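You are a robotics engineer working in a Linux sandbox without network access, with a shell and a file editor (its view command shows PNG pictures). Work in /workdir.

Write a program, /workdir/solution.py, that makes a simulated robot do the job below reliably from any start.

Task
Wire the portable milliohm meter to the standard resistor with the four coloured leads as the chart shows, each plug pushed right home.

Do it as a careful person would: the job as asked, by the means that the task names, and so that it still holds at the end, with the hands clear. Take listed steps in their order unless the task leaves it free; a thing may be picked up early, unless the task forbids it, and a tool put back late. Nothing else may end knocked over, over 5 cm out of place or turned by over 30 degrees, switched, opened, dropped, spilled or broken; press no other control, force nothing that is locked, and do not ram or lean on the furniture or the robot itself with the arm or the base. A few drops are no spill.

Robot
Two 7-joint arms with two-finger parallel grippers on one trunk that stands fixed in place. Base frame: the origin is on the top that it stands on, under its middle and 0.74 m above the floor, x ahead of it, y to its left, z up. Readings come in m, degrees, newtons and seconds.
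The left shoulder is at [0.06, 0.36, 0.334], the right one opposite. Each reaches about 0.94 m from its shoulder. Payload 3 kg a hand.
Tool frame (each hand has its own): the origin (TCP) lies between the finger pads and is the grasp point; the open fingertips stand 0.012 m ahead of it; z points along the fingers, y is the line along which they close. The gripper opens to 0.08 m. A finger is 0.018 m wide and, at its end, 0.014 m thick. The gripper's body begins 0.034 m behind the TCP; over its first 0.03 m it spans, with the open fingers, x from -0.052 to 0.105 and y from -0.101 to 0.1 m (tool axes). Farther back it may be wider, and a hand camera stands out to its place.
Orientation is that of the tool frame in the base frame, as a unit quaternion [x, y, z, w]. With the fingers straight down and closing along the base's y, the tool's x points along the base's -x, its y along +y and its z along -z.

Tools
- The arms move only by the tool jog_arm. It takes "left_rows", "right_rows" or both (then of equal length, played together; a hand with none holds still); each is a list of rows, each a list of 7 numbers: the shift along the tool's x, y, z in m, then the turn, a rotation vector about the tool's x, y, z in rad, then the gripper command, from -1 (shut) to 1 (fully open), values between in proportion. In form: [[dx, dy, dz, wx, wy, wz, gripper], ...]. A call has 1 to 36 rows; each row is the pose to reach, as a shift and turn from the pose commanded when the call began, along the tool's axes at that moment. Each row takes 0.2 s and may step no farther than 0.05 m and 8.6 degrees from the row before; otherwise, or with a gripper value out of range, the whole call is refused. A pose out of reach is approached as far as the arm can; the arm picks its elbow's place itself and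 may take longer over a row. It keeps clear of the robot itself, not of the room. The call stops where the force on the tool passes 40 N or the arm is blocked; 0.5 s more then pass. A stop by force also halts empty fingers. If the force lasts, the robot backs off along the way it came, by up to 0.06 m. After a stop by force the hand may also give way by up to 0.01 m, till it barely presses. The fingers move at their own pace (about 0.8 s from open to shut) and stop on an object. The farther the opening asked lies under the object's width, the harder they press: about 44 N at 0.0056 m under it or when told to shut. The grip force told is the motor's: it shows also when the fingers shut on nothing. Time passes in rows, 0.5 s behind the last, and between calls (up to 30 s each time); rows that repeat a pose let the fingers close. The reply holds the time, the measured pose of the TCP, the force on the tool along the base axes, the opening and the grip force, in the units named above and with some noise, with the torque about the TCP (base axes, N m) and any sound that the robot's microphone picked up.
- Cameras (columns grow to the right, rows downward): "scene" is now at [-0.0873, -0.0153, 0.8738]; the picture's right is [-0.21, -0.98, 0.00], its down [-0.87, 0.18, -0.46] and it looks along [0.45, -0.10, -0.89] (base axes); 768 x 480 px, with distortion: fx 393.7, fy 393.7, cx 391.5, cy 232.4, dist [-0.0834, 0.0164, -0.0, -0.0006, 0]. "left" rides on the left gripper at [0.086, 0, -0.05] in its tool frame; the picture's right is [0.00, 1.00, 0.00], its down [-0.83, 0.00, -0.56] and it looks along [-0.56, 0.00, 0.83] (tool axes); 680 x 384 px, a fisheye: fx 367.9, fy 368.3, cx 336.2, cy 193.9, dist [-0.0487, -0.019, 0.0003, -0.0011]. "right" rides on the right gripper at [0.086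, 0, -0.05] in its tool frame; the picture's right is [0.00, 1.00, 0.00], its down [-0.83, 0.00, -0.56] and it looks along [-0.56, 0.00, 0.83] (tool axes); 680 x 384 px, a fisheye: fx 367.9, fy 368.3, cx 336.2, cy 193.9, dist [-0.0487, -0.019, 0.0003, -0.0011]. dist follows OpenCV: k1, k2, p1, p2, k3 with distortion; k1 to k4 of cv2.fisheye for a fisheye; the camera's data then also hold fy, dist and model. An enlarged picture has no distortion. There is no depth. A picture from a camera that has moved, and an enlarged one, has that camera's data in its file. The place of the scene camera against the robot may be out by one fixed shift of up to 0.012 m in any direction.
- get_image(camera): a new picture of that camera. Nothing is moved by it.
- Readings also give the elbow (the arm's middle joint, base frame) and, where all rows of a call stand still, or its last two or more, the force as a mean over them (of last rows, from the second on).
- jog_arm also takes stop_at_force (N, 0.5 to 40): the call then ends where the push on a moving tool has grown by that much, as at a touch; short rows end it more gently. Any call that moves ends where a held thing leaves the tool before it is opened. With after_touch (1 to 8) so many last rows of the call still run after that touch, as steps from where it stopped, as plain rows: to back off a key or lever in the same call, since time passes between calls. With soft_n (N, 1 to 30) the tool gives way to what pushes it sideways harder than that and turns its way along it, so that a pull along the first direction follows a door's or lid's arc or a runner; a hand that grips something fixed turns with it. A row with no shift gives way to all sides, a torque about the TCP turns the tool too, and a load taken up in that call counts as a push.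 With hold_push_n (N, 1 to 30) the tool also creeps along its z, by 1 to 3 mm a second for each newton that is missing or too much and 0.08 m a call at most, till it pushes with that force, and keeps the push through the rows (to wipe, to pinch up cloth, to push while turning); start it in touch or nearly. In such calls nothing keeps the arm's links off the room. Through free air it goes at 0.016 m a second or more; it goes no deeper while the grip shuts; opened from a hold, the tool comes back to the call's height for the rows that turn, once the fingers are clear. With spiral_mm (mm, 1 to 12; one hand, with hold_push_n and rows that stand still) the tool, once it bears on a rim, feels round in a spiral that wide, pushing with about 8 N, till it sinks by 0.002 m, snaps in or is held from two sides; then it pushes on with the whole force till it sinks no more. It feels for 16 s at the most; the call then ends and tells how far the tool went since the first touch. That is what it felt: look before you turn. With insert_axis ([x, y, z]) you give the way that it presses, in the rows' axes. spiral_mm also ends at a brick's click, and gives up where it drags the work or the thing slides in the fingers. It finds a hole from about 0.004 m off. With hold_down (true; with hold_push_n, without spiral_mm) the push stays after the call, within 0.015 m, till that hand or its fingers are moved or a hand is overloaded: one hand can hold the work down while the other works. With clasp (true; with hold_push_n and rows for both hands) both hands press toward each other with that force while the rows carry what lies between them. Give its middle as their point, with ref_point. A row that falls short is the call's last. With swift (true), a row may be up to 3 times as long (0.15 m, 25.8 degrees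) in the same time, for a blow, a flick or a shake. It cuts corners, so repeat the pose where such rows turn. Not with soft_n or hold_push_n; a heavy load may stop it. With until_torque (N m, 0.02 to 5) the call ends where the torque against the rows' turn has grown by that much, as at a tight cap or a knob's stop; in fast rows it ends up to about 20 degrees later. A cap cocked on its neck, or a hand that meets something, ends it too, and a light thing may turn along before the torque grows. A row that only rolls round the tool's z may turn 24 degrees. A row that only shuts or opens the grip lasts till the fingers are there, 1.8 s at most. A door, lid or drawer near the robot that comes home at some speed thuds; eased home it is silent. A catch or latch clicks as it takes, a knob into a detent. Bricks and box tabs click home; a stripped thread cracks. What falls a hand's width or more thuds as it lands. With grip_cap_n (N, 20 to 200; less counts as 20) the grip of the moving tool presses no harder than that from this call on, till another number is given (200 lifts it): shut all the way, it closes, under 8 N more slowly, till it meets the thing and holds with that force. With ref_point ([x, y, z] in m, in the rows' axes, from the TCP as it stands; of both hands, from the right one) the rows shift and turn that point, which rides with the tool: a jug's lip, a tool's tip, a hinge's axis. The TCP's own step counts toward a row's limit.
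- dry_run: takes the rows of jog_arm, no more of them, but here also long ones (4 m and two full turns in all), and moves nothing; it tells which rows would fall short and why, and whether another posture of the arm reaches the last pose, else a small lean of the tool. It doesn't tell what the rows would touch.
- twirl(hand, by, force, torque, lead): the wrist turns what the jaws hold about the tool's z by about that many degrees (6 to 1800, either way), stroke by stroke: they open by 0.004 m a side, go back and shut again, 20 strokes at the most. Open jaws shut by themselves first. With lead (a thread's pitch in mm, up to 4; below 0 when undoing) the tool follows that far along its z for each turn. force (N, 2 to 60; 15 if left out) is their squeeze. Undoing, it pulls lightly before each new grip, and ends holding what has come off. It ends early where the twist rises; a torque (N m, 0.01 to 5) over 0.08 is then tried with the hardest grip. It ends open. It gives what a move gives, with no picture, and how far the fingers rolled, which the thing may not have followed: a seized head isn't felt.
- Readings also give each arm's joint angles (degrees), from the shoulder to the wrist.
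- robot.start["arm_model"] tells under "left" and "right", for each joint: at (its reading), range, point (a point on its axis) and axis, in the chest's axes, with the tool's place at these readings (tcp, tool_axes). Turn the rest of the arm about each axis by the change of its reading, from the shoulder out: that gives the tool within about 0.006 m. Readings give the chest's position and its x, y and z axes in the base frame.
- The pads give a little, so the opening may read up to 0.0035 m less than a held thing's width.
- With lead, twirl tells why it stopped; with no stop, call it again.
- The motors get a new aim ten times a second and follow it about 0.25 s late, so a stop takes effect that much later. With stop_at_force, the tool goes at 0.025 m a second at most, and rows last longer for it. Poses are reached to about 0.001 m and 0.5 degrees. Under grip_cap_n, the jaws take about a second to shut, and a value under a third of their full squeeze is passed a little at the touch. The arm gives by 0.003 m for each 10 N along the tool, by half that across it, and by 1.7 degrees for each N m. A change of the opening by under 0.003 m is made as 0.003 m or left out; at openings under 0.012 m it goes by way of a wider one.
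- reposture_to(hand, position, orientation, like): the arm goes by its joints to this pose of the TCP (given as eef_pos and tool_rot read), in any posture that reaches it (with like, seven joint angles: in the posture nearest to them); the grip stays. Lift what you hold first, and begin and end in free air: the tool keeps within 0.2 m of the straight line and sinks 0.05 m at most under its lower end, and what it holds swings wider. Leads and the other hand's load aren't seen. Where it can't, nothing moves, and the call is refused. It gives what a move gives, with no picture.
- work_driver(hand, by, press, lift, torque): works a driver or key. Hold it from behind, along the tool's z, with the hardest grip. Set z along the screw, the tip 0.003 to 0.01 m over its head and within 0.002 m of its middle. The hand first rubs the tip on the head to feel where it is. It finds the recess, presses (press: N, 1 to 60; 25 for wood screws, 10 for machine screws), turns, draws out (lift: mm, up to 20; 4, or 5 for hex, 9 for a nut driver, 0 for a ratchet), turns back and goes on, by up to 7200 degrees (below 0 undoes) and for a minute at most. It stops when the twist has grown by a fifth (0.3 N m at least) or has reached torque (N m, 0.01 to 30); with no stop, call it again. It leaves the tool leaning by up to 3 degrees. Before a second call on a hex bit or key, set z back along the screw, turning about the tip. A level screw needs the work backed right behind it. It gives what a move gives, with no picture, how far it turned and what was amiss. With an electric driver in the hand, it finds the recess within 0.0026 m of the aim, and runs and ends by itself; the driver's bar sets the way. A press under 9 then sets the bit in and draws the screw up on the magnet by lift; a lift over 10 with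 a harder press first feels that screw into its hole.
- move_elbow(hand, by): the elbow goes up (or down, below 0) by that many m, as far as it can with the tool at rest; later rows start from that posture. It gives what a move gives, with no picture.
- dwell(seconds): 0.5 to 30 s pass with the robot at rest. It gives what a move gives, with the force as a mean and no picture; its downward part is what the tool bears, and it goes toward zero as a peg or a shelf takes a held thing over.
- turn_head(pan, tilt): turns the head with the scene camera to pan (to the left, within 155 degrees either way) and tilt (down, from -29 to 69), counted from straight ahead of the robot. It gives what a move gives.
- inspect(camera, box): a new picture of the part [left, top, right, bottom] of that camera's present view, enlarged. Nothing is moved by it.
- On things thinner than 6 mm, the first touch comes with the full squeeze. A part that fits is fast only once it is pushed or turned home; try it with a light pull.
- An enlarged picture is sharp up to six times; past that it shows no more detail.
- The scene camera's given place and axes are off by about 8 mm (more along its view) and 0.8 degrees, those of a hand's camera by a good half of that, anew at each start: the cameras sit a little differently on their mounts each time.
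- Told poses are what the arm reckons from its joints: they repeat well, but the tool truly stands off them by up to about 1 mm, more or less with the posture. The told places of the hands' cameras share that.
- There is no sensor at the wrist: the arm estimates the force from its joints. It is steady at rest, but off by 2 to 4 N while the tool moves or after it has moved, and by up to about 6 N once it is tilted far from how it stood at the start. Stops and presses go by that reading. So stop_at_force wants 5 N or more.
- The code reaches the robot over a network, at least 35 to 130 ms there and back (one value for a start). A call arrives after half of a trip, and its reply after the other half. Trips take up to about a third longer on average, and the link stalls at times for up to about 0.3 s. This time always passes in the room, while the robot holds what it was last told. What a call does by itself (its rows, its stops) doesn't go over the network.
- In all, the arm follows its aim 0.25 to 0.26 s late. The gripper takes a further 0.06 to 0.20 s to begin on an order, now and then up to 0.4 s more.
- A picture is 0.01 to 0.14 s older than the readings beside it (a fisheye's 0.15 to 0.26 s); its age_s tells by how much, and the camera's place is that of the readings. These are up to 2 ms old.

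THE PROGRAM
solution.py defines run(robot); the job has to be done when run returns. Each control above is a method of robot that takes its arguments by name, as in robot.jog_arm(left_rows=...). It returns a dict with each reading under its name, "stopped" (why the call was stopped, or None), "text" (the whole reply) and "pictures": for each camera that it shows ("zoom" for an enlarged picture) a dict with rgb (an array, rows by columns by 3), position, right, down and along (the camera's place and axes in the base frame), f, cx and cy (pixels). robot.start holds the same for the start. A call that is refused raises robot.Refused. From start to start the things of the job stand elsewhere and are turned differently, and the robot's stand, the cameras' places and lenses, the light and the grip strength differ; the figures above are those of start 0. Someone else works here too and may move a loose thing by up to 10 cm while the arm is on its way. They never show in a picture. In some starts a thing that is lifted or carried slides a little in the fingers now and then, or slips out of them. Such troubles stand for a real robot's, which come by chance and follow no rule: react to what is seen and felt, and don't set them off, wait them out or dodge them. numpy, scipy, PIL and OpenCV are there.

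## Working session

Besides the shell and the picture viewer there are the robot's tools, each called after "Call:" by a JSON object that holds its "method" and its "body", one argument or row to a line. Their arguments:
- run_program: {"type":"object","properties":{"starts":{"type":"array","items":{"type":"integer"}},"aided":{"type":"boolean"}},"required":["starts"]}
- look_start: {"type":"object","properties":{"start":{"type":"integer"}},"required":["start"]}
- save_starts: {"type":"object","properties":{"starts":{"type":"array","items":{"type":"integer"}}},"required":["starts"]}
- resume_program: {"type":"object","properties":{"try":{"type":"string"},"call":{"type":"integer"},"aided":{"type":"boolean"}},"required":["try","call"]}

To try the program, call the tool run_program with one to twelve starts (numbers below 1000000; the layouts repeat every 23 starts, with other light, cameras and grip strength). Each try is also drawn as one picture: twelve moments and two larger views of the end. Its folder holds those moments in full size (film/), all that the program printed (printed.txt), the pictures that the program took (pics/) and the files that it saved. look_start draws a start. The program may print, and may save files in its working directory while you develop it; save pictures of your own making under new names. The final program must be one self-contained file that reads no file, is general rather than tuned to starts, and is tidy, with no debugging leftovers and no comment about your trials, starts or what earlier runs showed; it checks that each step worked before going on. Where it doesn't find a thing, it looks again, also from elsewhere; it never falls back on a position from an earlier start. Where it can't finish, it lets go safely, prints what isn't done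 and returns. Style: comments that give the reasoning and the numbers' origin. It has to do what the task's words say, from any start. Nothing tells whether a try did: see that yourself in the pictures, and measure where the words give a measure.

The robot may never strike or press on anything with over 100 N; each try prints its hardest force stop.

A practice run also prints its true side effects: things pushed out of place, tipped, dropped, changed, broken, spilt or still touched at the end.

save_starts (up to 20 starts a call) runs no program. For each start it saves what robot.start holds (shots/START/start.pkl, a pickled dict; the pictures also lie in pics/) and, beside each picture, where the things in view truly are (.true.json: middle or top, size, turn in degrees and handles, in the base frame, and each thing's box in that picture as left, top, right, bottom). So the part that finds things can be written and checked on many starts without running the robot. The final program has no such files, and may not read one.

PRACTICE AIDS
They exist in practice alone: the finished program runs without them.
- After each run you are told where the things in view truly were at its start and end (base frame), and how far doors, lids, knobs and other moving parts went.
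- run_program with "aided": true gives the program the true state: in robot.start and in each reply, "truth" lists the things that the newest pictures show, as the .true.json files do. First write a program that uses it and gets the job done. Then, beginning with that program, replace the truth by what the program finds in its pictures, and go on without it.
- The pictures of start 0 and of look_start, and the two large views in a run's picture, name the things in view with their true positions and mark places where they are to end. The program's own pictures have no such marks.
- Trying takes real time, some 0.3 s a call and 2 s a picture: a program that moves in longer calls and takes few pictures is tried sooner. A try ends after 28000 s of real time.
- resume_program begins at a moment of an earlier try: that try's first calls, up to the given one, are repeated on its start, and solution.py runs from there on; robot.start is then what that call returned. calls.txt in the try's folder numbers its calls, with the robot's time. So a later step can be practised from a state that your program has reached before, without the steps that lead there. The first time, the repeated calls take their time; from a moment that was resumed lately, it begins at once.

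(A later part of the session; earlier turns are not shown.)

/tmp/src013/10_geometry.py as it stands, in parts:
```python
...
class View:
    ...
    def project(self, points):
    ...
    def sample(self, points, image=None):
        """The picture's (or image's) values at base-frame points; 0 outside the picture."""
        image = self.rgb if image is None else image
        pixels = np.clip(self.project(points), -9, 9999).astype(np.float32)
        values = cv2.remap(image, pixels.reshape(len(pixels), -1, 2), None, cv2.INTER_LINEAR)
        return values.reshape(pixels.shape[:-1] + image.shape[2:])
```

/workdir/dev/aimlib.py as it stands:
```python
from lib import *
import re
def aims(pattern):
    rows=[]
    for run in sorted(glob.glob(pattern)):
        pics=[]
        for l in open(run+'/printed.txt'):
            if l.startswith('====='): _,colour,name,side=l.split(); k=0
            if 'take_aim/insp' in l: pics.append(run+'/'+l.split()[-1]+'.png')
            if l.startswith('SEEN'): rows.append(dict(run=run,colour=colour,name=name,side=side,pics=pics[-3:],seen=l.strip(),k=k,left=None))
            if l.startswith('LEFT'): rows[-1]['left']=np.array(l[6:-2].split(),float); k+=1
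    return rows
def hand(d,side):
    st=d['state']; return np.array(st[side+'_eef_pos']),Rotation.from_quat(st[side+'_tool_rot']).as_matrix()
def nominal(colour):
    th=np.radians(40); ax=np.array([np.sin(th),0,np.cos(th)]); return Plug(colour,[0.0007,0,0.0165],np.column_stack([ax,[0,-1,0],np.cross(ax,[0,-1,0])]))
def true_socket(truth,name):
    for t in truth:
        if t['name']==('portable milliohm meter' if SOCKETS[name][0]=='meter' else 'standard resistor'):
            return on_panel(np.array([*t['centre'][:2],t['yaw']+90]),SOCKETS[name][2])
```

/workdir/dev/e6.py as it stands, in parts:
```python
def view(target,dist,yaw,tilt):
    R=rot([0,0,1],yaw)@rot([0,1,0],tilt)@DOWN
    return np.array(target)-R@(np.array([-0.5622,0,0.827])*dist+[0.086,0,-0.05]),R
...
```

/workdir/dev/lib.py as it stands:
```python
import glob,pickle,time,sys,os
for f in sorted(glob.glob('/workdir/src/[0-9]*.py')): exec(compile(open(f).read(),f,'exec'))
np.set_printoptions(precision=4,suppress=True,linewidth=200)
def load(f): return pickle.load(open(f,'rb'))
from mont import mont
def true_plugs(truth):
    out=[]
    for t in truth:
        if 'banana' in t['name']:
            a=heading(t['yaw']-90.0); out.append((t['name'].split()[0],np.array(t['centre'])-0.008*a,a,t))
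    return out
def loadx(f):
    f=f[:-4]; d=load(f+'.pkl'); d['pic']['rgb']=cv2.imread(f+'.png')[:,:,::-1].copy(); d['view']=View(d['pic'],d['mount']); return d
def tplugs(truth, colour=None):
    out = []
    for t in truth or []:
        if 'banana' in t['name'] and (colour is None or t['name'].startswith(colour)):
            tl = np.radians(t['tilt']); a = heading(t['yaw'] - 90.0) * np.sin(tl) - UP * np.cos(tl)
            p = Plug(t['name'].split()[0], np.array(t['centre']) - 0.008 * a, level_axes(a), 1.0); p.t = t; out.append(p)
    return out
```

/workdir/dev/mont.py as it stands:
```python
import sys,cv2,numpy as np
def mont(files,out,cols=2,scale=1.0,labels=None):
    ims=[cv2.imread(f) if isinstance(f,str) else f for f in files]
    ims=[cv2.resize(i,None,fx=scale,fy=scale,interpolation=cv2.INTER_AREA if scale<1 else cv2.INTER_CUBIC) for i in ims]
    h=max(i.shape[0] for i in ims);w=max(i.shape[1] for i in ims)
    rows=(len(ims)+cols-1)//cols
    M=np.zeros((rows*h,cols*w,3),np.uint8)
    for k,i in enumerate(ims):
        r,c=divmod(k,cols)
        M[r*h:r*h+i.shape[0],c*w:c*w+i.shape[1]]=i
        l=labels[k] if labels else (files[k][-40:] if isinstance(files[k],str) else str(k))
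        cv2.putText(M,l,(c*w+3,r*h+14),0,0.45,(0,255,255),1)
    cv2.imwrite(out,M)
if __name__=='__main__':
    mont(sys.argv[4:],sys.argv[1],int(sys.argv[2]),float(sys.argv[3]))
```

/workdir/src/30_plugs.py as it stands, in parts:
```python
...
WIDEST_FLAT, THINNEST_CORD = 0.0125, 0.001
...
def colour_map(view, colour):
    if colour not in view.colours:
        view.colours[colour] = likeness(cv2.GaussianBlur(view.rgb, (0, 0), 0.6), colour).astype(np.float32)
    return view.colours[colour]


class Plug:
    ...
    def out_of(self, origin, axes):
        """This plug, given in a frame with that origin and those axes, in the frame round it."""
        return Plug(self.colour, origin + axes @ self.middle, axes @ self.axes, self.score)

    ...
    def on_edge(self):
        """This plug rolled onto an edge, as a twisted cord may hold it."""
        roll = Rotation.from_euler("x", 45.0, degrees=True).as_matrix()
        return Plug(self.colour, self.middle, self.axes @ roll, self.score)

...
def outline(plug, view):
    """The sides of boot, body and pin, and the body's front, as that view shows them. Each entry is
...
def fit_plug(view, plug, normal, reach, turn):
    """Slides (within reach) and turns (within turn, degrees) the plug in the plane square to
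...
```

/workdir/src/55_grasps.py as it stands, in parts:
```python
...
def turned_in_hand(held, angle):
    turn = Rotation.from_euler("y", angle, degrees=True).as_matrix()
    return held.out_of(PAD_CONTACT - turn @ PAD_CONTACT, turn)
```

```bash
cd /workdir/dev && cat > t24.py <<'E'
from aimlib import *
rows=[r for p in sys.argv[1:] for r in aims(p) if r['colour']=='black']
ims=[];L=[];done=set()
for r in rows:
    key=(r['run'],r['name'])
    if key in done: continue
    done.add(key)
    w=loadx(r['pics'][2]); P,A=hand(w,r['side']); v=w['view']
    f=fit_plug(v,turned_in_hand(nominal(r['colour']),5).out_of(P,A),A[:,1],0.008,25.0)
    im=v.rgb[:,:,::-1].astype(np.uint8).copy()
    for part in outline(f,v):
      for q in v.project(f.middle+part[:,0]): cv2.circle(im,tuple(int(round(x)) for x in q),2,(255,0,255),-1)
    c=v.project(f.middle+0.003*f.axis).astype(int)
    m=cv2.cvtColor((colour_map(v,'black')*255).astype(np.uint8),cv2.COLOR_GRAY2BGR)
    crop=lambda im:cv2.copyMakeBorder(im,300,300,300,300,0)[c[1]+40:c[1]+560,c[0]+170:c[0]+430]
    ims.append(np.hstack([crop(im),crop(m)])); L.append('%s %s %.2f'%(r['run'][-7:],r['name'],f.score))
mont(ims[:20],'/tmp/m.png',5,0.6,L[:20])
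E
python3 t24.py '../runs/022*'; grep -n "def likeness" -A22 /tmp/src013/30_plugs.py
```

```text
18:def likeness(rgb, colour):
19-    """From 0 to 1, how much pixels look like a lead of that colour.
20-
21-    Each ramp lies between the lead's own values and those of its nearest look-alike: yellow for
22-    red, the wooden board for yellow, the shaded blue bench for green and black.
23-    """
24-    red, green, blue = np.moveaxis(rgb, -1, 0)
25-    top = np.maximum(np.maximum(red, green), blue) + 3.0
26-    if colour == "red":
27-        return ramp((red - np.maximum(green, blue)) / top, 0.25, 0.45)
28-    if colour == "yellow":
29-        return ramp((np.minimum(red, green) - blue) / top, 0.30, 0.43)
30-    if colour == "green":
31-        return ramp((green - np.maximum(red, blue)) / top, 0.10, 0.26)
32-    tint = (top - 3.0 - np.minimum(np.minimum(red, green), blue)) / top
33-    return ramp(tint, 0.42, 0.26) * ramp(top, 140.0, 105.0) * (top > 3.0)
34-
35-
36-def colour_map(view, colour):
37-    if colour not in view.colours:
38-        view.colours[colour] = likeness(cv2.GaussianBlur(view.rgb, (0, 0), 0.6), colour).astype(np.float32)
39-    return view.colours[colour]
40-
```

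View /tmp/m.png

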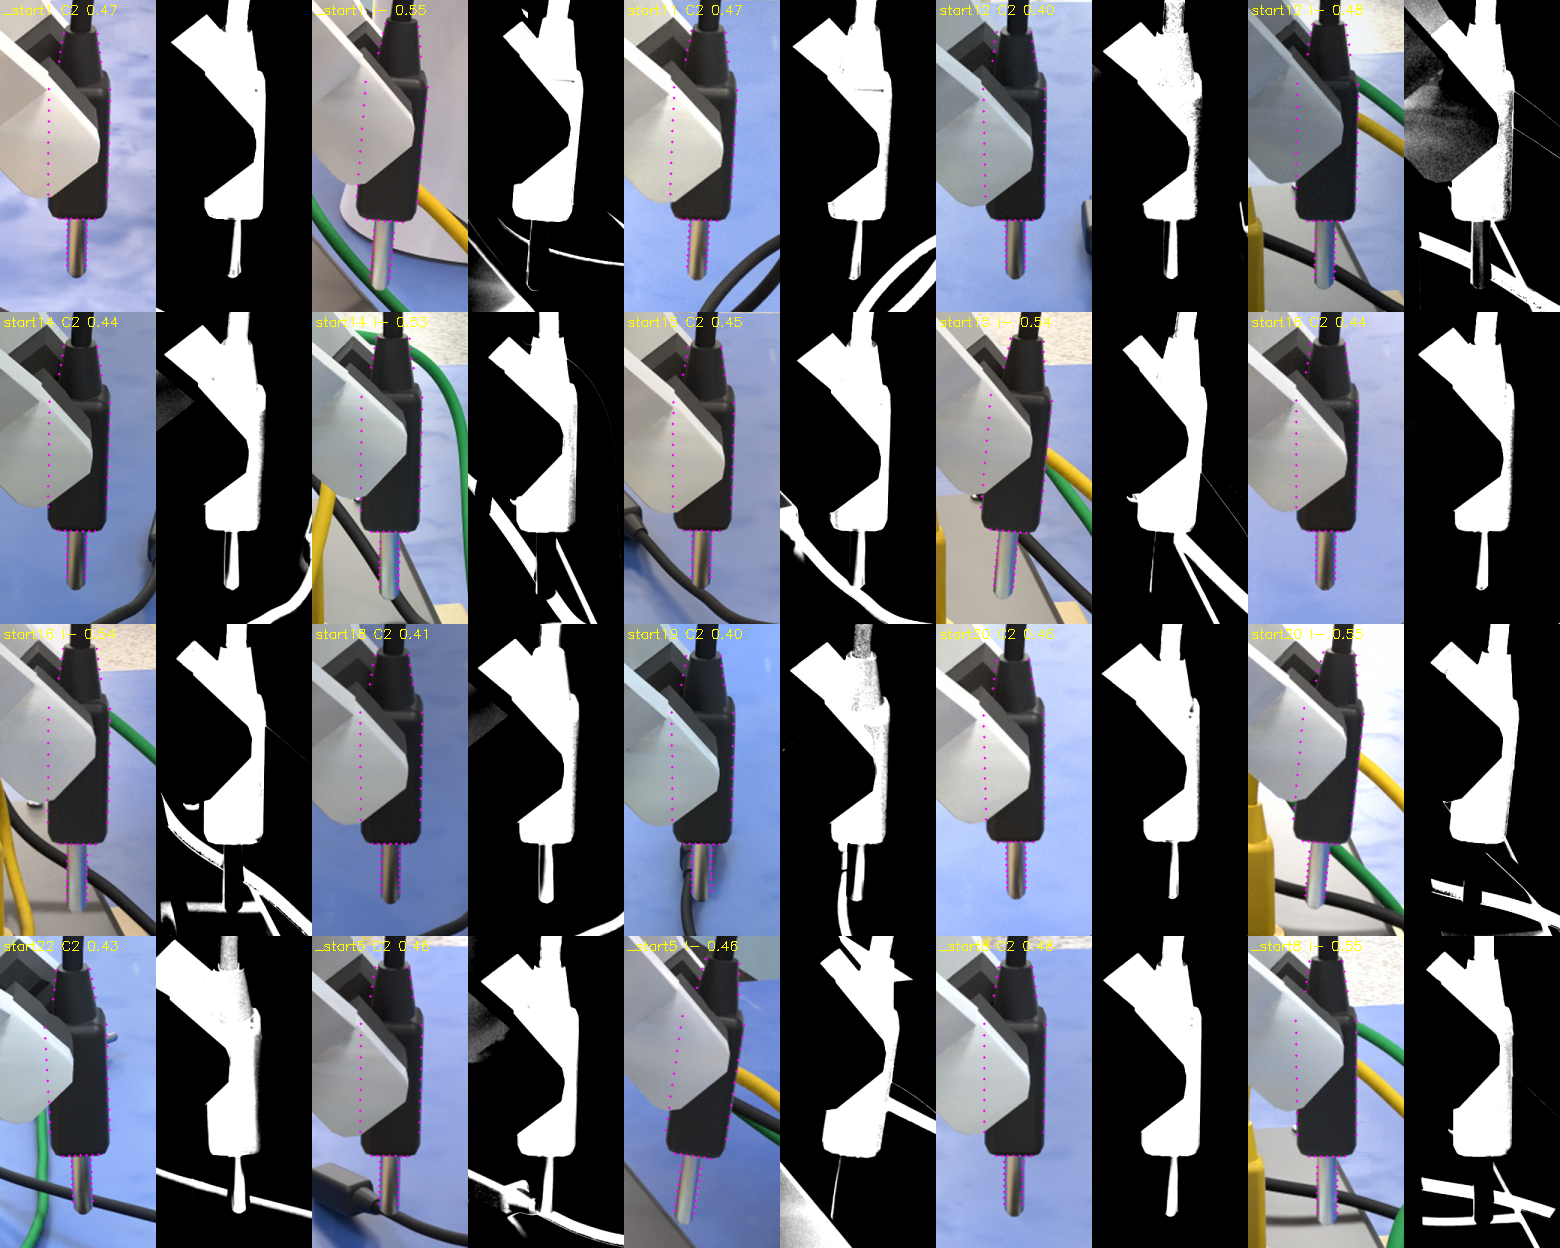

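```bash
cd /workdir/dev && cat > t25.py <<'E'
from aimlib import *
rows=[r for p in sys.argv[2:] for r in aims(p) if int(r['seen'].split()[2][1:])<int(sys.argv[1])]
ims=[];L=[]
for r in rows[::max(1,len(rows)//20)][:24]:
    w=loadx(r['pics'][2]); P,A=hand(w,r['side']); v=w['view']
    f=fit_plug(v,turned_in_hand(nominal(r['colour']),5).out_of(P,A),A[:,1],0.008,25.0)
    im=v.rgb[:,:,::-1].astype(np.uint8).copy()
    for part in outline(f,v):
      for q in v.project(f.middle+part[:,0]): cv2.circle(im,tuple(int(round(x)) for x in q),2,(255,0,255),-1)
    c=v.project(f.middle+0.003*f.axis).astype(int)
    crop=lambda im:cv2.copyMakeBorder(im,300,300,300,300,0)[c[1]+40:c[1]+560,c[0]+140:c[0]+460]
    ims.append(crop(im)); L.append('%s %s %s %.2f w%.1f'%(r['run'][-2:],r['name'],r['seen'].split()[2],f.score,1e3*w['state'][r['side']+'_width']))
mont(ims,'/tmp/m.png',8,0.6,L)
E
python3 t25.py 39 '../runs/022*'
```

```text
(no output)
```

View /tmp/m.png

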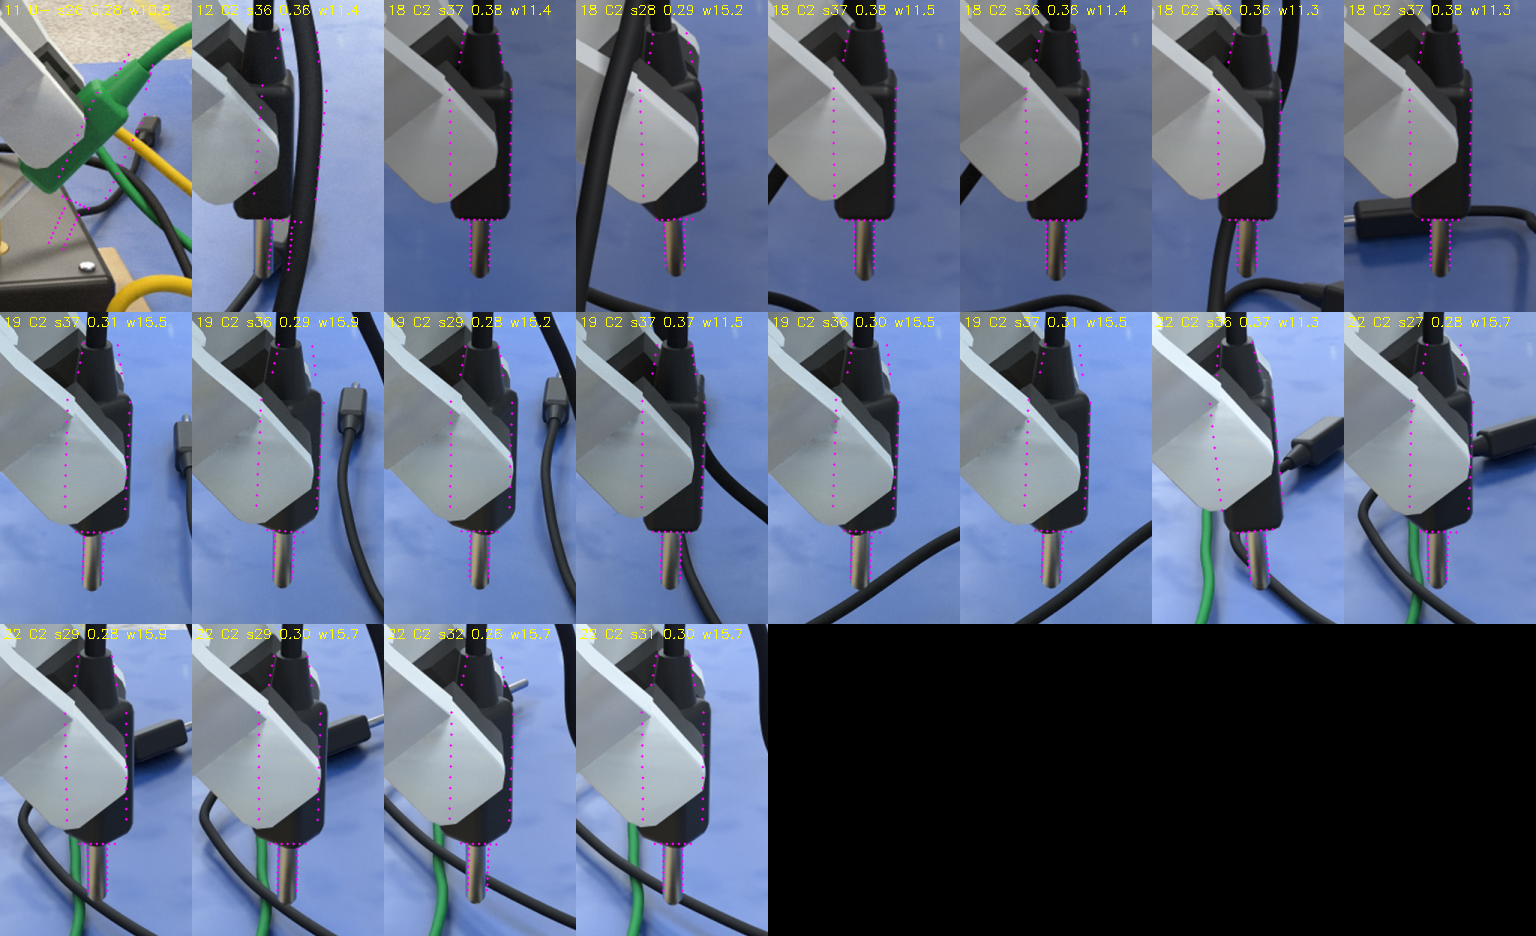

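```bash
cd /workdir/dev && cat > t26.py <<'E'
from aimlib import *
import lib
rows=[r for p in sys.argv[1:] for r in aims(p) if r['k']==0]
def contrast2(view, colour, points, normals, bare=False):
    steps = normals[..., None, :] * np.linspace(0.00025, 0.0014, 4)[:, None]
    inside, outside = (points[..., None, :] + way * steps for way in (-1, 1))
    within, without = (view.sample(side, colour_map(view, colour)).mean(-1) for side in (inside, outside))
    crisp = np.linalg.norm(view.sample(inside[..., 0, :]) - view.sample(outside[..., 0, :]), axis=-1)
    return 0.5 * (np.where(bare, -0.5 * within*(colour!='black'), within - without) + crisp / (crisp + 20.0)).mean(-1)
old=lib.edge_contrast
out=[]
for r in rows:
    w=loadx(r['pics'][2]); P,A=hand(w,r['side']); v=w['view']; wd=w['state'][r['side']+'_width']
    T=min(tplugs(w['truth'],r['colour']),key=lambda q:np.linalg.norm(q.middle-P),default=None)
    if T is None: continue
    h=nominal(r['colour']); h=h.on_edge() if wd>WIDEST_FLAT else h
    res=[]
    for fn in (old,contrast2)[:1+(r['colour']=='black')]:
        lib.edge_contrast=fn
        f=fit_plug(v,turned_in_hand(h,5).out_of(P,A),A[:,1],0.008,25.0)
        sides,front=outline(f,v); pts,nor=sides[:,0]+f.middle,sides[:,1]
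        cr=np.linalg.norm(v.sample(pts+0.0003*nor)-v.sample(pts-0.0003*nor),axis=-1); cr=(cr/(cr+20)).reshape(2,-1)[:,-8:].mean(1)
        res.append((f.score,abs(np.degrees(np.arccos(-f.axis[2])))-T.t['tilt'],cr.min()))
    out.append((r['run'][8:],r['colour'],r['name'],wd,res))
for o in sorted(out,key=lambda o:o[4][-1][0]):
    if o[4][-1][0]<0.45 or abs(o[4][-1][1])>1.5: print(o[0],o[1],o[2],'w%.1f'%(o[3]*1e3),np.round(o[4],2).tolist())
print(len(out))
E
python3 t26.py '../runs/022*' '../runs/013*'
```

```text
013_start21 green U- w1.8 [[0.2, 7.22, 0.15]]
013_start21 green U- w1.8 [[0.22, 8.97, 0.44]]
022_start11 red C1 w10.8 [[0.25, -13.68, 0.37]]
022_start11 red C1 w10.8 [[0.27, -10.77, 0.44]]
022_start11 green U- w10.8 [[0.28, -20.29, 0.19]]
022_start11 green U- w10.8 [[0.28, -19.89, 0.36]]
022_start22 black C2 w15.9 [[0.28, 2.01, 0.72], [0.31, -0.49, 0.58]]
022_start22 black C2 w15.7 [[0.28, 2.38, 0.76], [0.31, -0.62, 0.66]]
022_start22 black C2 w15.9 [[0.28, -0.96, 0.77], [0.31, -0.96, 0.77]]
022_start22 black C2 w15.7 [[0.28, -0.23, 0.75], [0.32, 0.27, 0.75]]
022_start22 black C2 w15.7 [[0.27, 0.87, 0.56], [0.33, 0.14, 0.75]]
022_start22 black C2 w15.7 [[0.3, -0.76, 0.82], [0.33, -0.76, 0.82]]
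022_start22 black C2 w15.7 [[0.29, 0.23, 0.75], [0.33, 0.23, 0.71]]
022_start19 black C2 w15.2 [[0.23, 5.88, 0.13], [0.33, 0.41, 0.76]]
022_start22 black C2 w15.7 [[0.3, -0.68, 0.78], [0.34, -0.68, 0.77]]
022_start18 black C2 w15.2 [[0.3, 0.53, 0.57], [0.34, 0.53, 0.57]]
022_start19 black C2 w15.2 [[0.31, -0.73, 0.81], [0.34, -0.73, 0.81]]
022_start22 black C2 w15.7 [[0.32, -0.68, 0.84], [0.35, -0.68, 0.84]]
022_start22 black C2 w15.7 [[0.32, -0.93, 0.81], [0.35, -0.93, 0.81]]
022_start18 black C2 w15.2 [[0.31, 0.63, 0.62], [0.35, 0.63, 0.62]]
022_start22 black C2 w11.3 [[0.33, 0.49, 0.8], [0.36, 0.49, 0.8]]
022_start19 black C2 w15.5 [[0.34, -0.76, 0.79], [0.37, -0.76, 0.79]]
013_start21 green P2 w11.2 [[0.38, -0.76, 0.51]]
022_start16 yellow P1 w11.0 [[0.38, 4.05, 0.14]]
022_start18 black C2 w11.5 [[0.33, -0.5, 0.62], [0.38, -0.5, 0.62]]
013_start10 green P2 w11.2 [[0.38, -0.29, 0.56]]
013_start7 yellow P1 w11.2 [[0.39, 0.46, 0.58]]
022_start19 black C2 w15.9 [[0.35, -0.73, 0.8], [0.39, -0.73, 0.8]]
022_start19 black C2 w15.5 [[0.35, -0.75, 0.8], [0.39, -0.75, 0.79]]
022_start19 black C2 w15.5 [[0.36, -0.83, 0.77], [0.39, -0.83, 0.77]]
022_start22 black C2 w11.3 [[0.37, 0.88, 0.76], [0.4, 0.88, 0.76]]
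022_start19 black C2 w15.5 [[0.36, 0.42, 0.7], [0.4, 0.42, 0.7]]
022_start19 black C2 w15.9 [[0.36, -0.79, 0.77], [0.4, -0.79, 0.76]]
022_start19 black C2 w15.5 [[0.37, -0.66, 0.76], [0.41, -0.66, 0.76]]
022_start12 black C2 w11.4 [[0.36, 4.73, 0.31], [0.41, 4.23, 0.28]]
022_start19 black C2 w15.5 [[0.37, 0.5, 0.77], [0.41, 0.5, 0.77]]
022_start19 black C2 w11.5 [[0.37, -0.49, 0.71], [0.41, -0.49, 0.71]]
022_start19 black C2 w11.5 [[0.38, -0.63, 0.72], [0.41, -0.63, 0.72]]
022_start18 black C2 w11.4 [[0.36, -0.58, 0.73], [0.41, -0.58, 0.73]]
022_start18 black C2 w11.3 [[0.36, -0.75, 0.7], [0.41, -0.75, 0.7]]
022_start18 black C2 w11.3 [[0.36, -0.12, 0.71], [0.41, -0.12, 0.71]]
022_start18 black C2 w11.5 [[0.37, 0.15, 0.72], [0.42, 0.15, 0.72]]
013_start7 yellow P1 w11.2 [[0.42, 0.35, 0.78]]
022_start18 black C2 w11.4 [[0.37, -0.84, 0.71], [0.42, -0.84, 0.71]]
022_start5 red I+ w11.2 [[0.43, -0.09, 0.65]]
022_start12 black C2 w11.4 [[0.4, -0.58, 0.87], [0.43, -0.58, 0.87]]
022_start18 black C2 w11.5 [[0.38, 0.24, 0.75], [0.43, 0.24, 0.75]]
022_start12 black C2 w11.4 [[0.39, -0.26, 0.86], [0.43, -0.26, 0.86]]
022_start18 black C2 w11.3 [[0.38, -0.79, 0.69], [0.43, -0.79, 0.69]]
022_start19 black C2 w11.5 [[0.4, -0.48, 0.81], [0.43, -0.48, 0.81]]
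022_start19 black C2 w11.5 [[0.4, -0.85, 0.62], [0.43, -0.85, 0.62]]
022_start18 black C2 w11.5 [[0.39, -0.73, 0.67], [0.43, -0.73, 0.67]]
022_start18 black C2 w11.4 [[0.38, -0.54, 0.74], [0.44, -0.54, 0.74]]
022_start22 yellow P1 w11.3 [[0.44, -0.53, 0.7]]
022_start14 green U- w12.0 [[0.44, -0.41, 0.84]]
013_start13 red I+ w10.9 [[0.44, -0.5, 0.71]]
022_start5 yellow U+ w15.0 [[0.44, 0.11, 0.64]]
022_start19 black C2 w11.5 [[0.4, -0.47, 0.75], [0.44, -0.47, 0.75]]
022_start16 green U- w11.0 [[0.44, -0.48, 0.65]]
022_start18 black C2 w11.4 [[0.4, -0.19, 0.71], [0.44, -0.19, 0.71]]
022_start18 black C2 w11.3 [[0.4, -0.34, 0.75], [0.44, -0.34, 0.75]]
022_start18 black C2 w11.4 [[0.38, -0.25, 0.67], [0.44, -0.25, 0.66]]
013_start0 yellow U+ w11.2 [[0.44, -0.43, 0.68]]
013_start13 red I+ w11.2 [[0.45, -0.46, 0.51]]
022_start19 black C2 w11.5 [[0.41, -0.88, 0.77], [0.45, -0.38, 0.79]]
022_start18 black C2 w11.4 [[0.41, -0.44, 0.8], [0.45, -0.44, 0.8]]
247
```

```bash
cd /workdir && for s in 22 11; do echo "--- $s"; grep -v "^#.*\(surv\|rest\|check_kit\|take_aim\|dry_\)" runs/022_start$s/printed.txt | awk '/===== '$([ $s = 22 ] && echo "green P2" || echo "black C2")'/{f=1} f' | grep -v "^#" | uniq | cut -c1-230 | head -48; done
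```

```text
--- 22
--- 11awk: cmd. line:1: /===== green
awk: cmd. line:1:  ^ unterminated regexp
awk: cmd. line:1: /===== black
awk: cmd. line:1:  ^ unterminated regexp
```

```bash
cd /workdir && cat > dev/from.sh <<'E'
#!/bin/bash
# usage: from.sh RUN_DIR_SUFFIX pattern nlines [all]
cd /workdir
if [ -z "$4" ]; then F='^#'; else F='^#.*\(survey\|rest/\|check_kit\)'; fi
awk -v p="$2" '$0~p{f=1} f' runs/$1/printed.txt | grep -v "$F" | uniq | cut -c1-${5:-230} | head -$3
E
bash dev/from.sh 022_start22 "===== green P2" 44; echo; bash dev/from.sh 022_start11 "===== black C2" 50
```

```text
===== green P2 right
      T [0.375, -0.486, 0.006] -86 88 | [0.29, -0.2, 0.144] 169 4
SEEN 43 s53 [ 1.  15.5] own [array([ 0.4, -0.9])] acr 2
LEFT [ 0.1  0.2 10.3]
      T [0.375, -0.486, 0.006] -86 88 | [0.29, -0.2, 0.075] -180 0
GAP 0.4 snap
      T [0.375, -0.486, 0.006] -86 88 | [0.29, -0.2, 0.075] -180 0
BARE ['I+', 'I-', 'U-'] [ 0.3175  0.0504 -0.0043]
      T [0.375, -0.486, 0.006] -86 88 | [0.29, -0.2, 0.075] -180 0
BARE ['C1'] [ 0.3172 -0.1596 -0.1435]
      T [0.375, -0.486, 0.006] -86 88 | [0.29, -0.2, 0.075] -180 0
SURVEY -1 0.31 [('green', [0.375, -0.478, 0.006], 90, 0.73), ('green', [0.353, -0.21, 0.074], -180, 0.38), ('green', [0.369, -0.253, 0.059], -100, 0.34), ('green', [0.374, -0.242, 0.057], -110, 0.3), ('black', [0.354, -0.463, 0.00
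TOW Grasp Plug 9.0 [ 0.353 -0.21   0.074] right 0.0 0.0
      T [0.375, -0.486, 0.006] -86 88 | [0.29, -0.2, 0.075] -180 0
Setback: the green plug is not where it was seen
      T [0.375, -0.486, 0.006] -86 88 | [0.29, -0.2, 0.075] -180 0
MOVED ['I+', 'I-', 'U-'] [ 0.3197  0.0518 -0.1906]
      T [0.375, -0.486, 0.006] -86 88 | [0.29, -0.2, 0.075] -180 0
BARE ['C1'] [ 0.3172 -0.1596 -0.1435]
      T [0.375, -0.486, 0.006] -86 88 | [0.29, -0.2, 0.075] -180 0
SURVEY -1 0.31 [('green', [0.376, -0.478, 0.006], 90, 0.7), ('green', [0.37, -0.252, 0.057], -100, 0.4), ('green', [0.348, -0.204, 0.074], -170, 0.33), ('black', [0.334, -0.436, 0.006], 40, 0.8), ('black', [0.353, -0.462, 0.006], 
OPTION Grasp Plug 6.6 [ 0.37  -0.252  0.057] right 0.0 50.0
      T [0.375, -0.486, 0.006] -86 88 | [0.29, -0.2, 0.075] -180 0
Setback: the green plug is not where it was seen
      T [0.375, -0.486, 0.006] -86 88 | [0.29, -0.2, 0.075] -180 0
BARE ['I+', 'I-', 'U-'] [ 0.3197  0.0518 -0.1906]
      T [0.375, -0.486, 0.006] -86 88 | [0.29, -0.2, 0.075] -180 0
BARE ['C1'] [ 0.3172 -0.1596 -0.1435]
      T [0.375, -0.486, 0.006] -86 88 | [0.29, -0.2, 0.075] -180 0
SURVEY -1 0.31 [('green', [0.376, -0.476, 0.006], 90, 0.7), ('green', [0.371, -0.251, 0.057], -100, 0.36), ('black', [0.335, -0.436, 0.006], 40, 0.82), ('black', [0.354, -0.462, 0.006], 60, 0.79)]
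OPTION Grasp Plug 9.4 [ 0.371 -0.251  0.057] right 0.0 43.0
      T [0.375, -0.486, 0.006] -86 88 | [0.29, -0.2, 0.075] -180 0
Setback: the green plug is not where it was seen
      T [0.375, -0.486, 0.006] -86 88 | [0.29, -0.2, 0.075] -180 0
BARE ['I+', 'I-', 'U-'] [ 0.3197  0.0518 -0.1906]
      T [0.375, -0.486, 0.006] -86 88 | [0.29, -0.2, 0.075] -180 0
BARE ['C1'] [ 0.3172 -0.1596 -0.1435]
      T [0.375, -0.486, 0.006] -86 88 | [0.29, -0.2, 0.075] -180 0
SURVEY -1 0.31 [('green', [0.376, -0.476, 0.006], 90, 0.71), ('green', [0.369, -0.253, 0.056], -100, 0.32), ('black', [0.335, -0.437, 0.006], 40, 0.8), ('black', [0.354, -0.463, 0.006], 60, 0.79)]
OPTION Grasp Plug 12.2 [ 0.369 -0.253  0.056] right 0.0 50.0
      T [0.375, -0.486, 0.006] -86 88 | [0.29, -0.2, 0.075] -180 0
Setback: the green plug is not where it was seen
      T [0.375, -0.486, 0.006] -86 88 | [0.29, -0.2, 0.075] -180 0
BARE ['I+', 'I-', 'U-'] [ 0.3197  0.0518 -0.1906]

===== black C2 right
      T [0.204, -0.152, 0.014] 104 55 | [0.347, -0.2, 0.146] -90 3
SEEN 43 s46 [-0.5 15.2] own [array([-0.1, -1.1])] acr 1
LEFT [-0.4  0.7 10.3]
      T [0.205, -0.151, 0.014] 75 54 | [0.348, -0.2, 0.075] -90 0
GAP 0.5 snap
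      T [0.205, -0.151, 0.014] 75 54 | [0.348, -0.2, 0.075] -90 0
BARE ['I+', 'I-'] [0.3165 0.0503 0.0655]
      T [0.205, -0.151, 0.014] 75 54 | [0.348, -0.2, 0.075] -90 0
BARE ['C1'] [ 0.3163 -0.16   -0.0221]
      T [0.205, -0.151, 0.014] 75 54 | [0.348, -0.2, 0.075] -90 0
SURVEY -1 0.31 []
      T [0.205, -0.151, 0.014] 75 54 | [0.348, -0.2, 0.075] -90 0
SURVEY 1 0.31 [('red', [0.337, 0.362, 0.006], 10, 0.99), ('red', [0.345, 0.324, 0.006], 0, 0.79)]
      T [0.205, -0.151, 0.014] 75 54 | [0.348, -0.2, 0.075] -90 0
SURVEY 0 0.31 [('black', [0.381, -0.218, 0.074], 90, 0.39)]
      T [0.205, -0.151, 0.014] 75 54 | [0.348, -0.2, 0.075] -90 0
SURVEY -1 0.38 []
      T [0.205, -0.151, 0.014] 75 54 | [0.348, -0.2, 0.075] -90 0
SURVEY 1 0.38 [('red', [0.337, 0.363, 0.006], 10, 1.0), ('red', [0.344, 0.324, 0.006], 0, 0.87)]
      T [0.205, -0.151, 0.014] 75 54 | [0.348, -0.2, 0.075] -90 0
SURVEY 0 0.38 []
      T [0.205, -0.151, 0.014] 75 54 | [0.348, -0.2, 0.075] -90 0
SURVEY -1 0.22 []
      T [0.205, -0.151, 0.014] 75 54 | [0.348, -0.2, 0.075] -90 0
SURVEY 1 0.22 [('red', [0.336, 0.361, 0.006], 10, 0.99), ('red', [0.343, 0.322, 0.006], 0, 0.87)]
      T [0.205, -0.151, 0.014] 75 54 | [0.348, -0.2, 0.075] -90 0
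SURVEY 0 0.22 [('black', [0.205, -0.155, 0.006], -80, 0.59)]
TOW Grasp Plug 8.4 [ 0.381 -0.218  0.074] right 0.0 0.0
      T [0.205, -0.151, 0.014] 75 54 | [0.348, -0.2, 0.075] -90 0
Setback: the black plug is not where it was seen
      T [0.205, -0.151, 0.014] 75 54 | [0.348, -0.2, 0.075] -90 0
BARE ['I+', 'I-'] [0.3165 0.0503 0.0655]
      T [0.205, -0.151, 0.014] 75 54 | [0.348, -0.2, 0.075] -90 0
BARE ['C1'] [ 0.3163 -0.16   -0.0221]
      T [0.205, -0.151, 0.014] 75 54 | [0.348, -0.2, 0.075] -90 0
SURVEY 0 0.31 [('black', [0.38, -0.211, 0.074], 90, 0.35)]
      T [0.205, -0.151, 0.014] 75 54 | [0.348, -0.2, 0.075] -90 0
SURVEY 1 0.31 [('red', [0.338, 0.362, 0.006], 10, 0.98), ('red', [0.345, 0.324, 0.006], 0, 0.78)]
      T [0.205, -0.151, 0.014] 75 54 | [0.348, -0.2, 0.075] -90 0
SURVEY -1 0.31 []
      T [0.205, -0.151, 0.014] 75 54 | [0.348, -0.2, 0.075] -90 0
SURVEY 0 0.38 []
      T [0.205, -0.151, 0.014] 75 54 | [0.348, -0.2, 0.075] -90 0
SURVEY 1 0.38 [('red', [0.337, 0.363, 0.006], 10, 0.98), ('red', [0.344, 0.324, 0.006], 0, 0.88)]
      T [0.205, -0.151, 0.014] 75 54 | [0.348, -0.2, 0.075] -90 0
SURVEY -1 0.38 []
      T [0.205, -0.151, 0.014] 75 54 | [0.348, -0.2, 0.075] -90 0
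SURVEY 0 0.22 [('black', [0.204, -0.153, 0.006], -80, 0.54)]
TOW Grasp Plug 15.2 [ 0.38  -0.211  0.074] right 25.0 0.0
```

```bash
cd /workdir && bash dev/from.sh 022_start22 "===== green P2" 400 | grep -v "^ *T \|^BARE" | head -32 | cut -c1-200; echo; bash dev/from.sh 022_start11 "===== black C2" 900 | grep -v "^BARE\|^SURVEY" | uniq | head -64; awk '/===== green P2/{f=1} f' runs/022_start22/printed.txt | grep "survey/get" | head -3;  awk '/===== black C2/{f=1} f' runs/022_start11/printed.txt | grep "survey/get" | sed -n '7,9p;25,27p'
```

```text
===== green P2 right
SEEN 43 s53 [ 1.  15.5] own [array([ 0.4, -0.9])] acr 2
LEFT [ 0.1  0.2 10.3]
GAP 0.4 snap
SURVEY -1 0.31 [('green', [0.375, -0.478, 0.006], 90, 0.73), ('green', [0.353, -0.21, 0.074], -180, 0.38), ('green', [0.369, -0.253, 0.059], -100, 0.34), ('green', [0.374, -0.242, 0.057], -110, 0.3), 
TOW Grasp Plug 9.0 [ 0.353 -0.21   0.074] right 0.0 0.0
Setback: the green plug is not where it was seen
MOVED ['I+', 'I-', 'U-'] [ 0.3197  0.0518 -0.1906]
SURVEY -1 0.31 [('green', [0.376, -0.478, 0.006], 90, 0.7), ('green', [0.37, -0.252, 0.057], -100, 0.4), ('green', [0.348, -0.204, 0.074], -170, 0.33), ('black', [0.334, -0.436, 0.006], 40, 0.8), ('bl
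OPTION Grasp Plug 6.6 [ 0.37  -0.252  0.057] right 0.0 50.0
Setback: the green plug is not where it was seen
SURVEY -1 0.31 [('green', [0.376, -0.476, 0.006], 90, 0.7), ('green', [0.371, -0.251, 0.057], -100, 0.36), ('black', [0.335, -0.436, 0.006], 40, 0.82), ('black', [0.354, -0.462, 0.006], 60, 0.79)]
OPTION Grasp Plug 9.4 [ 0.371 -0.251  0.057] right 0.0 43.0
Setback: the green plug is not where it was seen
SURVEY -1 0.31 [('green', [0.376, -0.476, 0.006], 90, 0.71), ('green', [0.369, -0.253, 0.056], -100, 0.32), ('black', [0.335, -0.437, 0.006], 40, 0.8), ('black', [0.354, -0.463, 0.006], 60, 0.79)]
OPTION Grasp Plug 12.2 [ 0.369 -0.253  0.056] right 0.0 50.0
Setback: the green plug is not where it was seen
SURVEY -1 0.31 [('green', [0.375, -0.477, 0.006], 90, 0.72), ('green', [0.37, -0.252, 0.058], -100, 0.39), ('green', [0.353, -0.211, 0.074], -180, 0.35), ('black', [0.336, -0.436, 0.006], 40, 0.81), (
TOW Grasp Plug 11.7 [ 0.353 -0.211  0.074] right 180.0 25.0
Setback: the green plug is not where it was seen
SURVEY -1 0.31 [('green', [0.376, -0.478, 0.006], 90, 0.7), ('green', [0.371, -0.25, 0.057], -100, 0.37), ('green', [0.346, -0.205, 0.074], -170, 0.36), ('black', [0.336, -0.436, 0.006], 40, 0.8), ('b
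TOW Grasp Plug 14.0 [ 0.346 -0.205  0.074] right 180.0 43.0
Setback: the green plug is not where it was seen
SURVEY -1 0.31 [('green', [0.376, -0.477, 0.006], 90, 0.71), ('green', [0.37, -0.253, 0.059], -100, 0.38), ('green', [0.351, -0.205, 0.074], -180, 0.35), ('black', [0.335, -0.437, 0.006], 40, 0.83), (
TOW Grasp Plug 16.0 [ 0.37  -0.253  0.059] right 0.0 0.0
Setback: the green plug is not where it was seen
SURVEY -1 0.31 [('green', [0.376, -0.477, 0.006], 90, 0.72), ('green', [0.352, -0.211, 0.074], -180, 0.37), ('green', [0.372, -0.251, 0.06], -100, 0.32), ('green', [0.371, -0.226, 0.074], -80, 0.31), 
OPTION Grasp Plug 6.5 [ 0.371 -0.226  0.074] right 0.0 50.0
Setback: the green plug is not where it was seen
SURVEY -1 0.31 [('green', [0.375, -0.478, 0.006], 90, 0.77), ('green', [0.37, -0.251, 0.058], -100, 0.36), ('green', [0.352, -0.205, 0.074], -180, 0.34), ('black', [0.335, -0.435, 0.006], 40, 0.84), (
TOW Grasp Cord 14.6 [ 0.405 -0.361  0.006] right 0.0 0.0
SURVEY -1 0.31 [('green', [0.4, -0.513, 0.006], 90, 0.85), ('green', [0.264, -0.237, 0.063], -30, 0.41), ('green', [0.283, -0.24, 0.037], 150, 0.38), ('green', [0.289, -0.251, 0.056], 140, 0.33), ('gr

===== black C2 right
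      T [0.204, -0.152, 0.014] 104 55 | [0.347, -0.2, 0.146] -90 3
SEEN 43 s46 [-0.5 15.2] own [array([-0.1, -1.1])] acr 1
LEFT [-0.4  0.7 10.3]
      T [0.205, -0.151, 0.014] 75 54 | [0.348, -0.2, 0.075] -90 0
GAP 0.5 snap
      T [0.205, -0.151, 0.014] 75 54 | [0.348, -0.2, 0.075] -90 0
TOW Grasp Plug 8.4 [ 0.381 -0.218  0.074] right 0.0 0.0
      T [0.205, -0.151, 0.014] 75 54 | [0.348, -0.2, 0.075] -90 0
Setback: the black plug is not where it was seen
      T [0.205, -0.151, 0.014] 75 54 | [0.348, -0.2, 0.075] -90 0
TOW Grasp Plug 15.2 [ 0.38  -0.211  0.074] right 25.0 0.0
      T [0.205, -0.151, 0.014] 75 54 | [0.348, -0.2, 0.075] -90 0
Setback: the black plug is not where it was seen
      T [0.205, -0.151, 0.014] 75 54 | [0.348, -0.2, 0.075] -90 0
OPTION Grasp Plug 5.6 [ 0.378 -0.098  0.074] right 0.0 50.0
      T [0.205, -0.151, 0.014] 75 54 | [0.348, -0.2, 0.075] -90 0
Setback: the black plug is not where it was seen
      T [0.205, -0.151, 0.014] 75 54 | [0.348, -0.2, 0.075] -90 0
OPTION Grasp Plug 9.9 [ 0.378 -0.098  0.074] right 0.0 43.0
      T [0.205, -0.151, 0.014] 75 54 | [0.348, -0.2, 0.075] -90 0
Setback: the fingers did not close on the black lead alone
      T [0.205, -0.151, 0.014] 75 54 | [0.348, -0.2, 0.075] -90 0
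TOW Grasp Plug 18.1 [ 0.379 -0.217  0.074] right 12.0 0.0
      T [0.205, -0.151, 0.014] 75 54 | [0.348, -0.2, 0.075] -90 0
Setback: the black plug is not where it was seen
      T [0.205, -0.151, 0.014] 75 54 | [0.348, -0.2, 0.075] -90 0
TOW Grasp Plug 23.6 [ 0.38  -0.211  0.074] right 25.0 0.0
      T [0.205, -0.151, 0.014] 75 54 | [0.348, -0.2, 0.075] -90 0
Setback: the black plug is not where it was seen
      T [0.205, -0.151, 0.014] 75 54 | [0.348, -0.2, 0.075] -90 0
TOW Grasp Cord 22.9 [ 0.295 -0.352  0.006] left 0.0 0.0
TOW Grasp Cord 23.4 [ 0.295 -0.352  0.006] left 180.0 0.0
TOW Grasp Cord 23.8 [ 0.295 -0.349  0.006] left 0.0 0.0
Setback: the fingers did not close on the black lead alone
Setback: the left arm fell short of its goal
      T [0.329, 0.361, 0.006] 10 90 | [0.337, 0.323, 0.006] 5 90
OPTION Grasp Plug 0.1 [0.337 0.362 0.006] left 0.0 50.0
      T [0.329, 0.361, 0.006] 10 90 | [0.337, 0.323, 0.006] 5 90
===== red I+ left
      T [0.281, 0.118, 0.145] -149 1 | [0.325, 0.301, 0.006] 114 90
SEEN 40 s53 [-1.4 14.1] own [array([ 0.7, -1.5])] acr 2
LEFT [-0.2  0.5 11.6]
      T [0.283, 0.117, 0.075] -180 1 | [0.325, 0.301, 0.006] 109 90
GAP 1.6 snap
      T [0.283, 0.117, 0.075] -180 0 | [0.325, 0.301, 0.006] 107 90
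GAP 1.0 snap
      T [0.283, 0.117, 0.075] -180 0 | [0.325, 0.301, 0.006] 107 90
OPTION Grasp Plug 1.8 [0.326 0.292 0.006] left 0.0 43.0
      T [0.283, 0.117, 0.075] -180 0 | [0.325, 0.301, 0.006] 107 90
===== red C1 left
      T [0.283, 0.117, 0.075] -180 0 | [0.353, -0.12, 0.147] 0 37
      T [0.283, 0.117, 0.075] -180 0 | [0.354, -0.12, 0.146] 0 37
      T [0.283, 0.117, 0.075] -180 0 | [0.354, -0.12, 0.147] 0 37
SEEN 82 s39 [ 3.2 13.7] own [array([ 2.3, -0.2])] acr 0
      T [0.283, 0.117, 0.075] -180 0 | [0.352, -0.105, 0.147] 0 37
      T [0.283, 0.117, 0.075] -180 0 | [0.352, -0.104, 0.147] 0 37
      T [0.283, 0.117, 0.075] -180 0 | [0.353, -0.104, 0.147] 0 37
SEEN 82 s40 [ 3.2 14.2] own [array([-0. , -1.6])] acr 0
Setback: the red plug or socket C1 cannot be seen
      T [0.283, 0.117, 0.075] -179 1 | [0.378, 0.384, 0.006] 72 90
OPTION Grasp Plug 0.4 [0.373 0.374 0.006] left 0.0 50.0
      T [0.283, 0.117, 0.075] -179 1 | [0.378, 0.384, 0.006] 72 90
===== red C1 left
#226 survey/get_ t=347.6 w=688 x226_right_survey
#228 survey/get_ t=348.9 w=690 x228_right_survey
#230 survey/get_ t=350.5 w=692 x230_right_survey
#372 survey/get_ t=566.7 w=1237 x372_right_survey
#374 survey/get_ t=567.9 w=1239 x374_right_survey
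#376 survey/get_ t=569.5 w=1241 x376_right_survey
#418 survey/get_ t=624.1 w=1310 x418_right_survey
#420 survey/get_ t=625.3 w=1312 x420_right_survey
#422 survey/get_ t=626.7 w=1314 x422_right_survey
```

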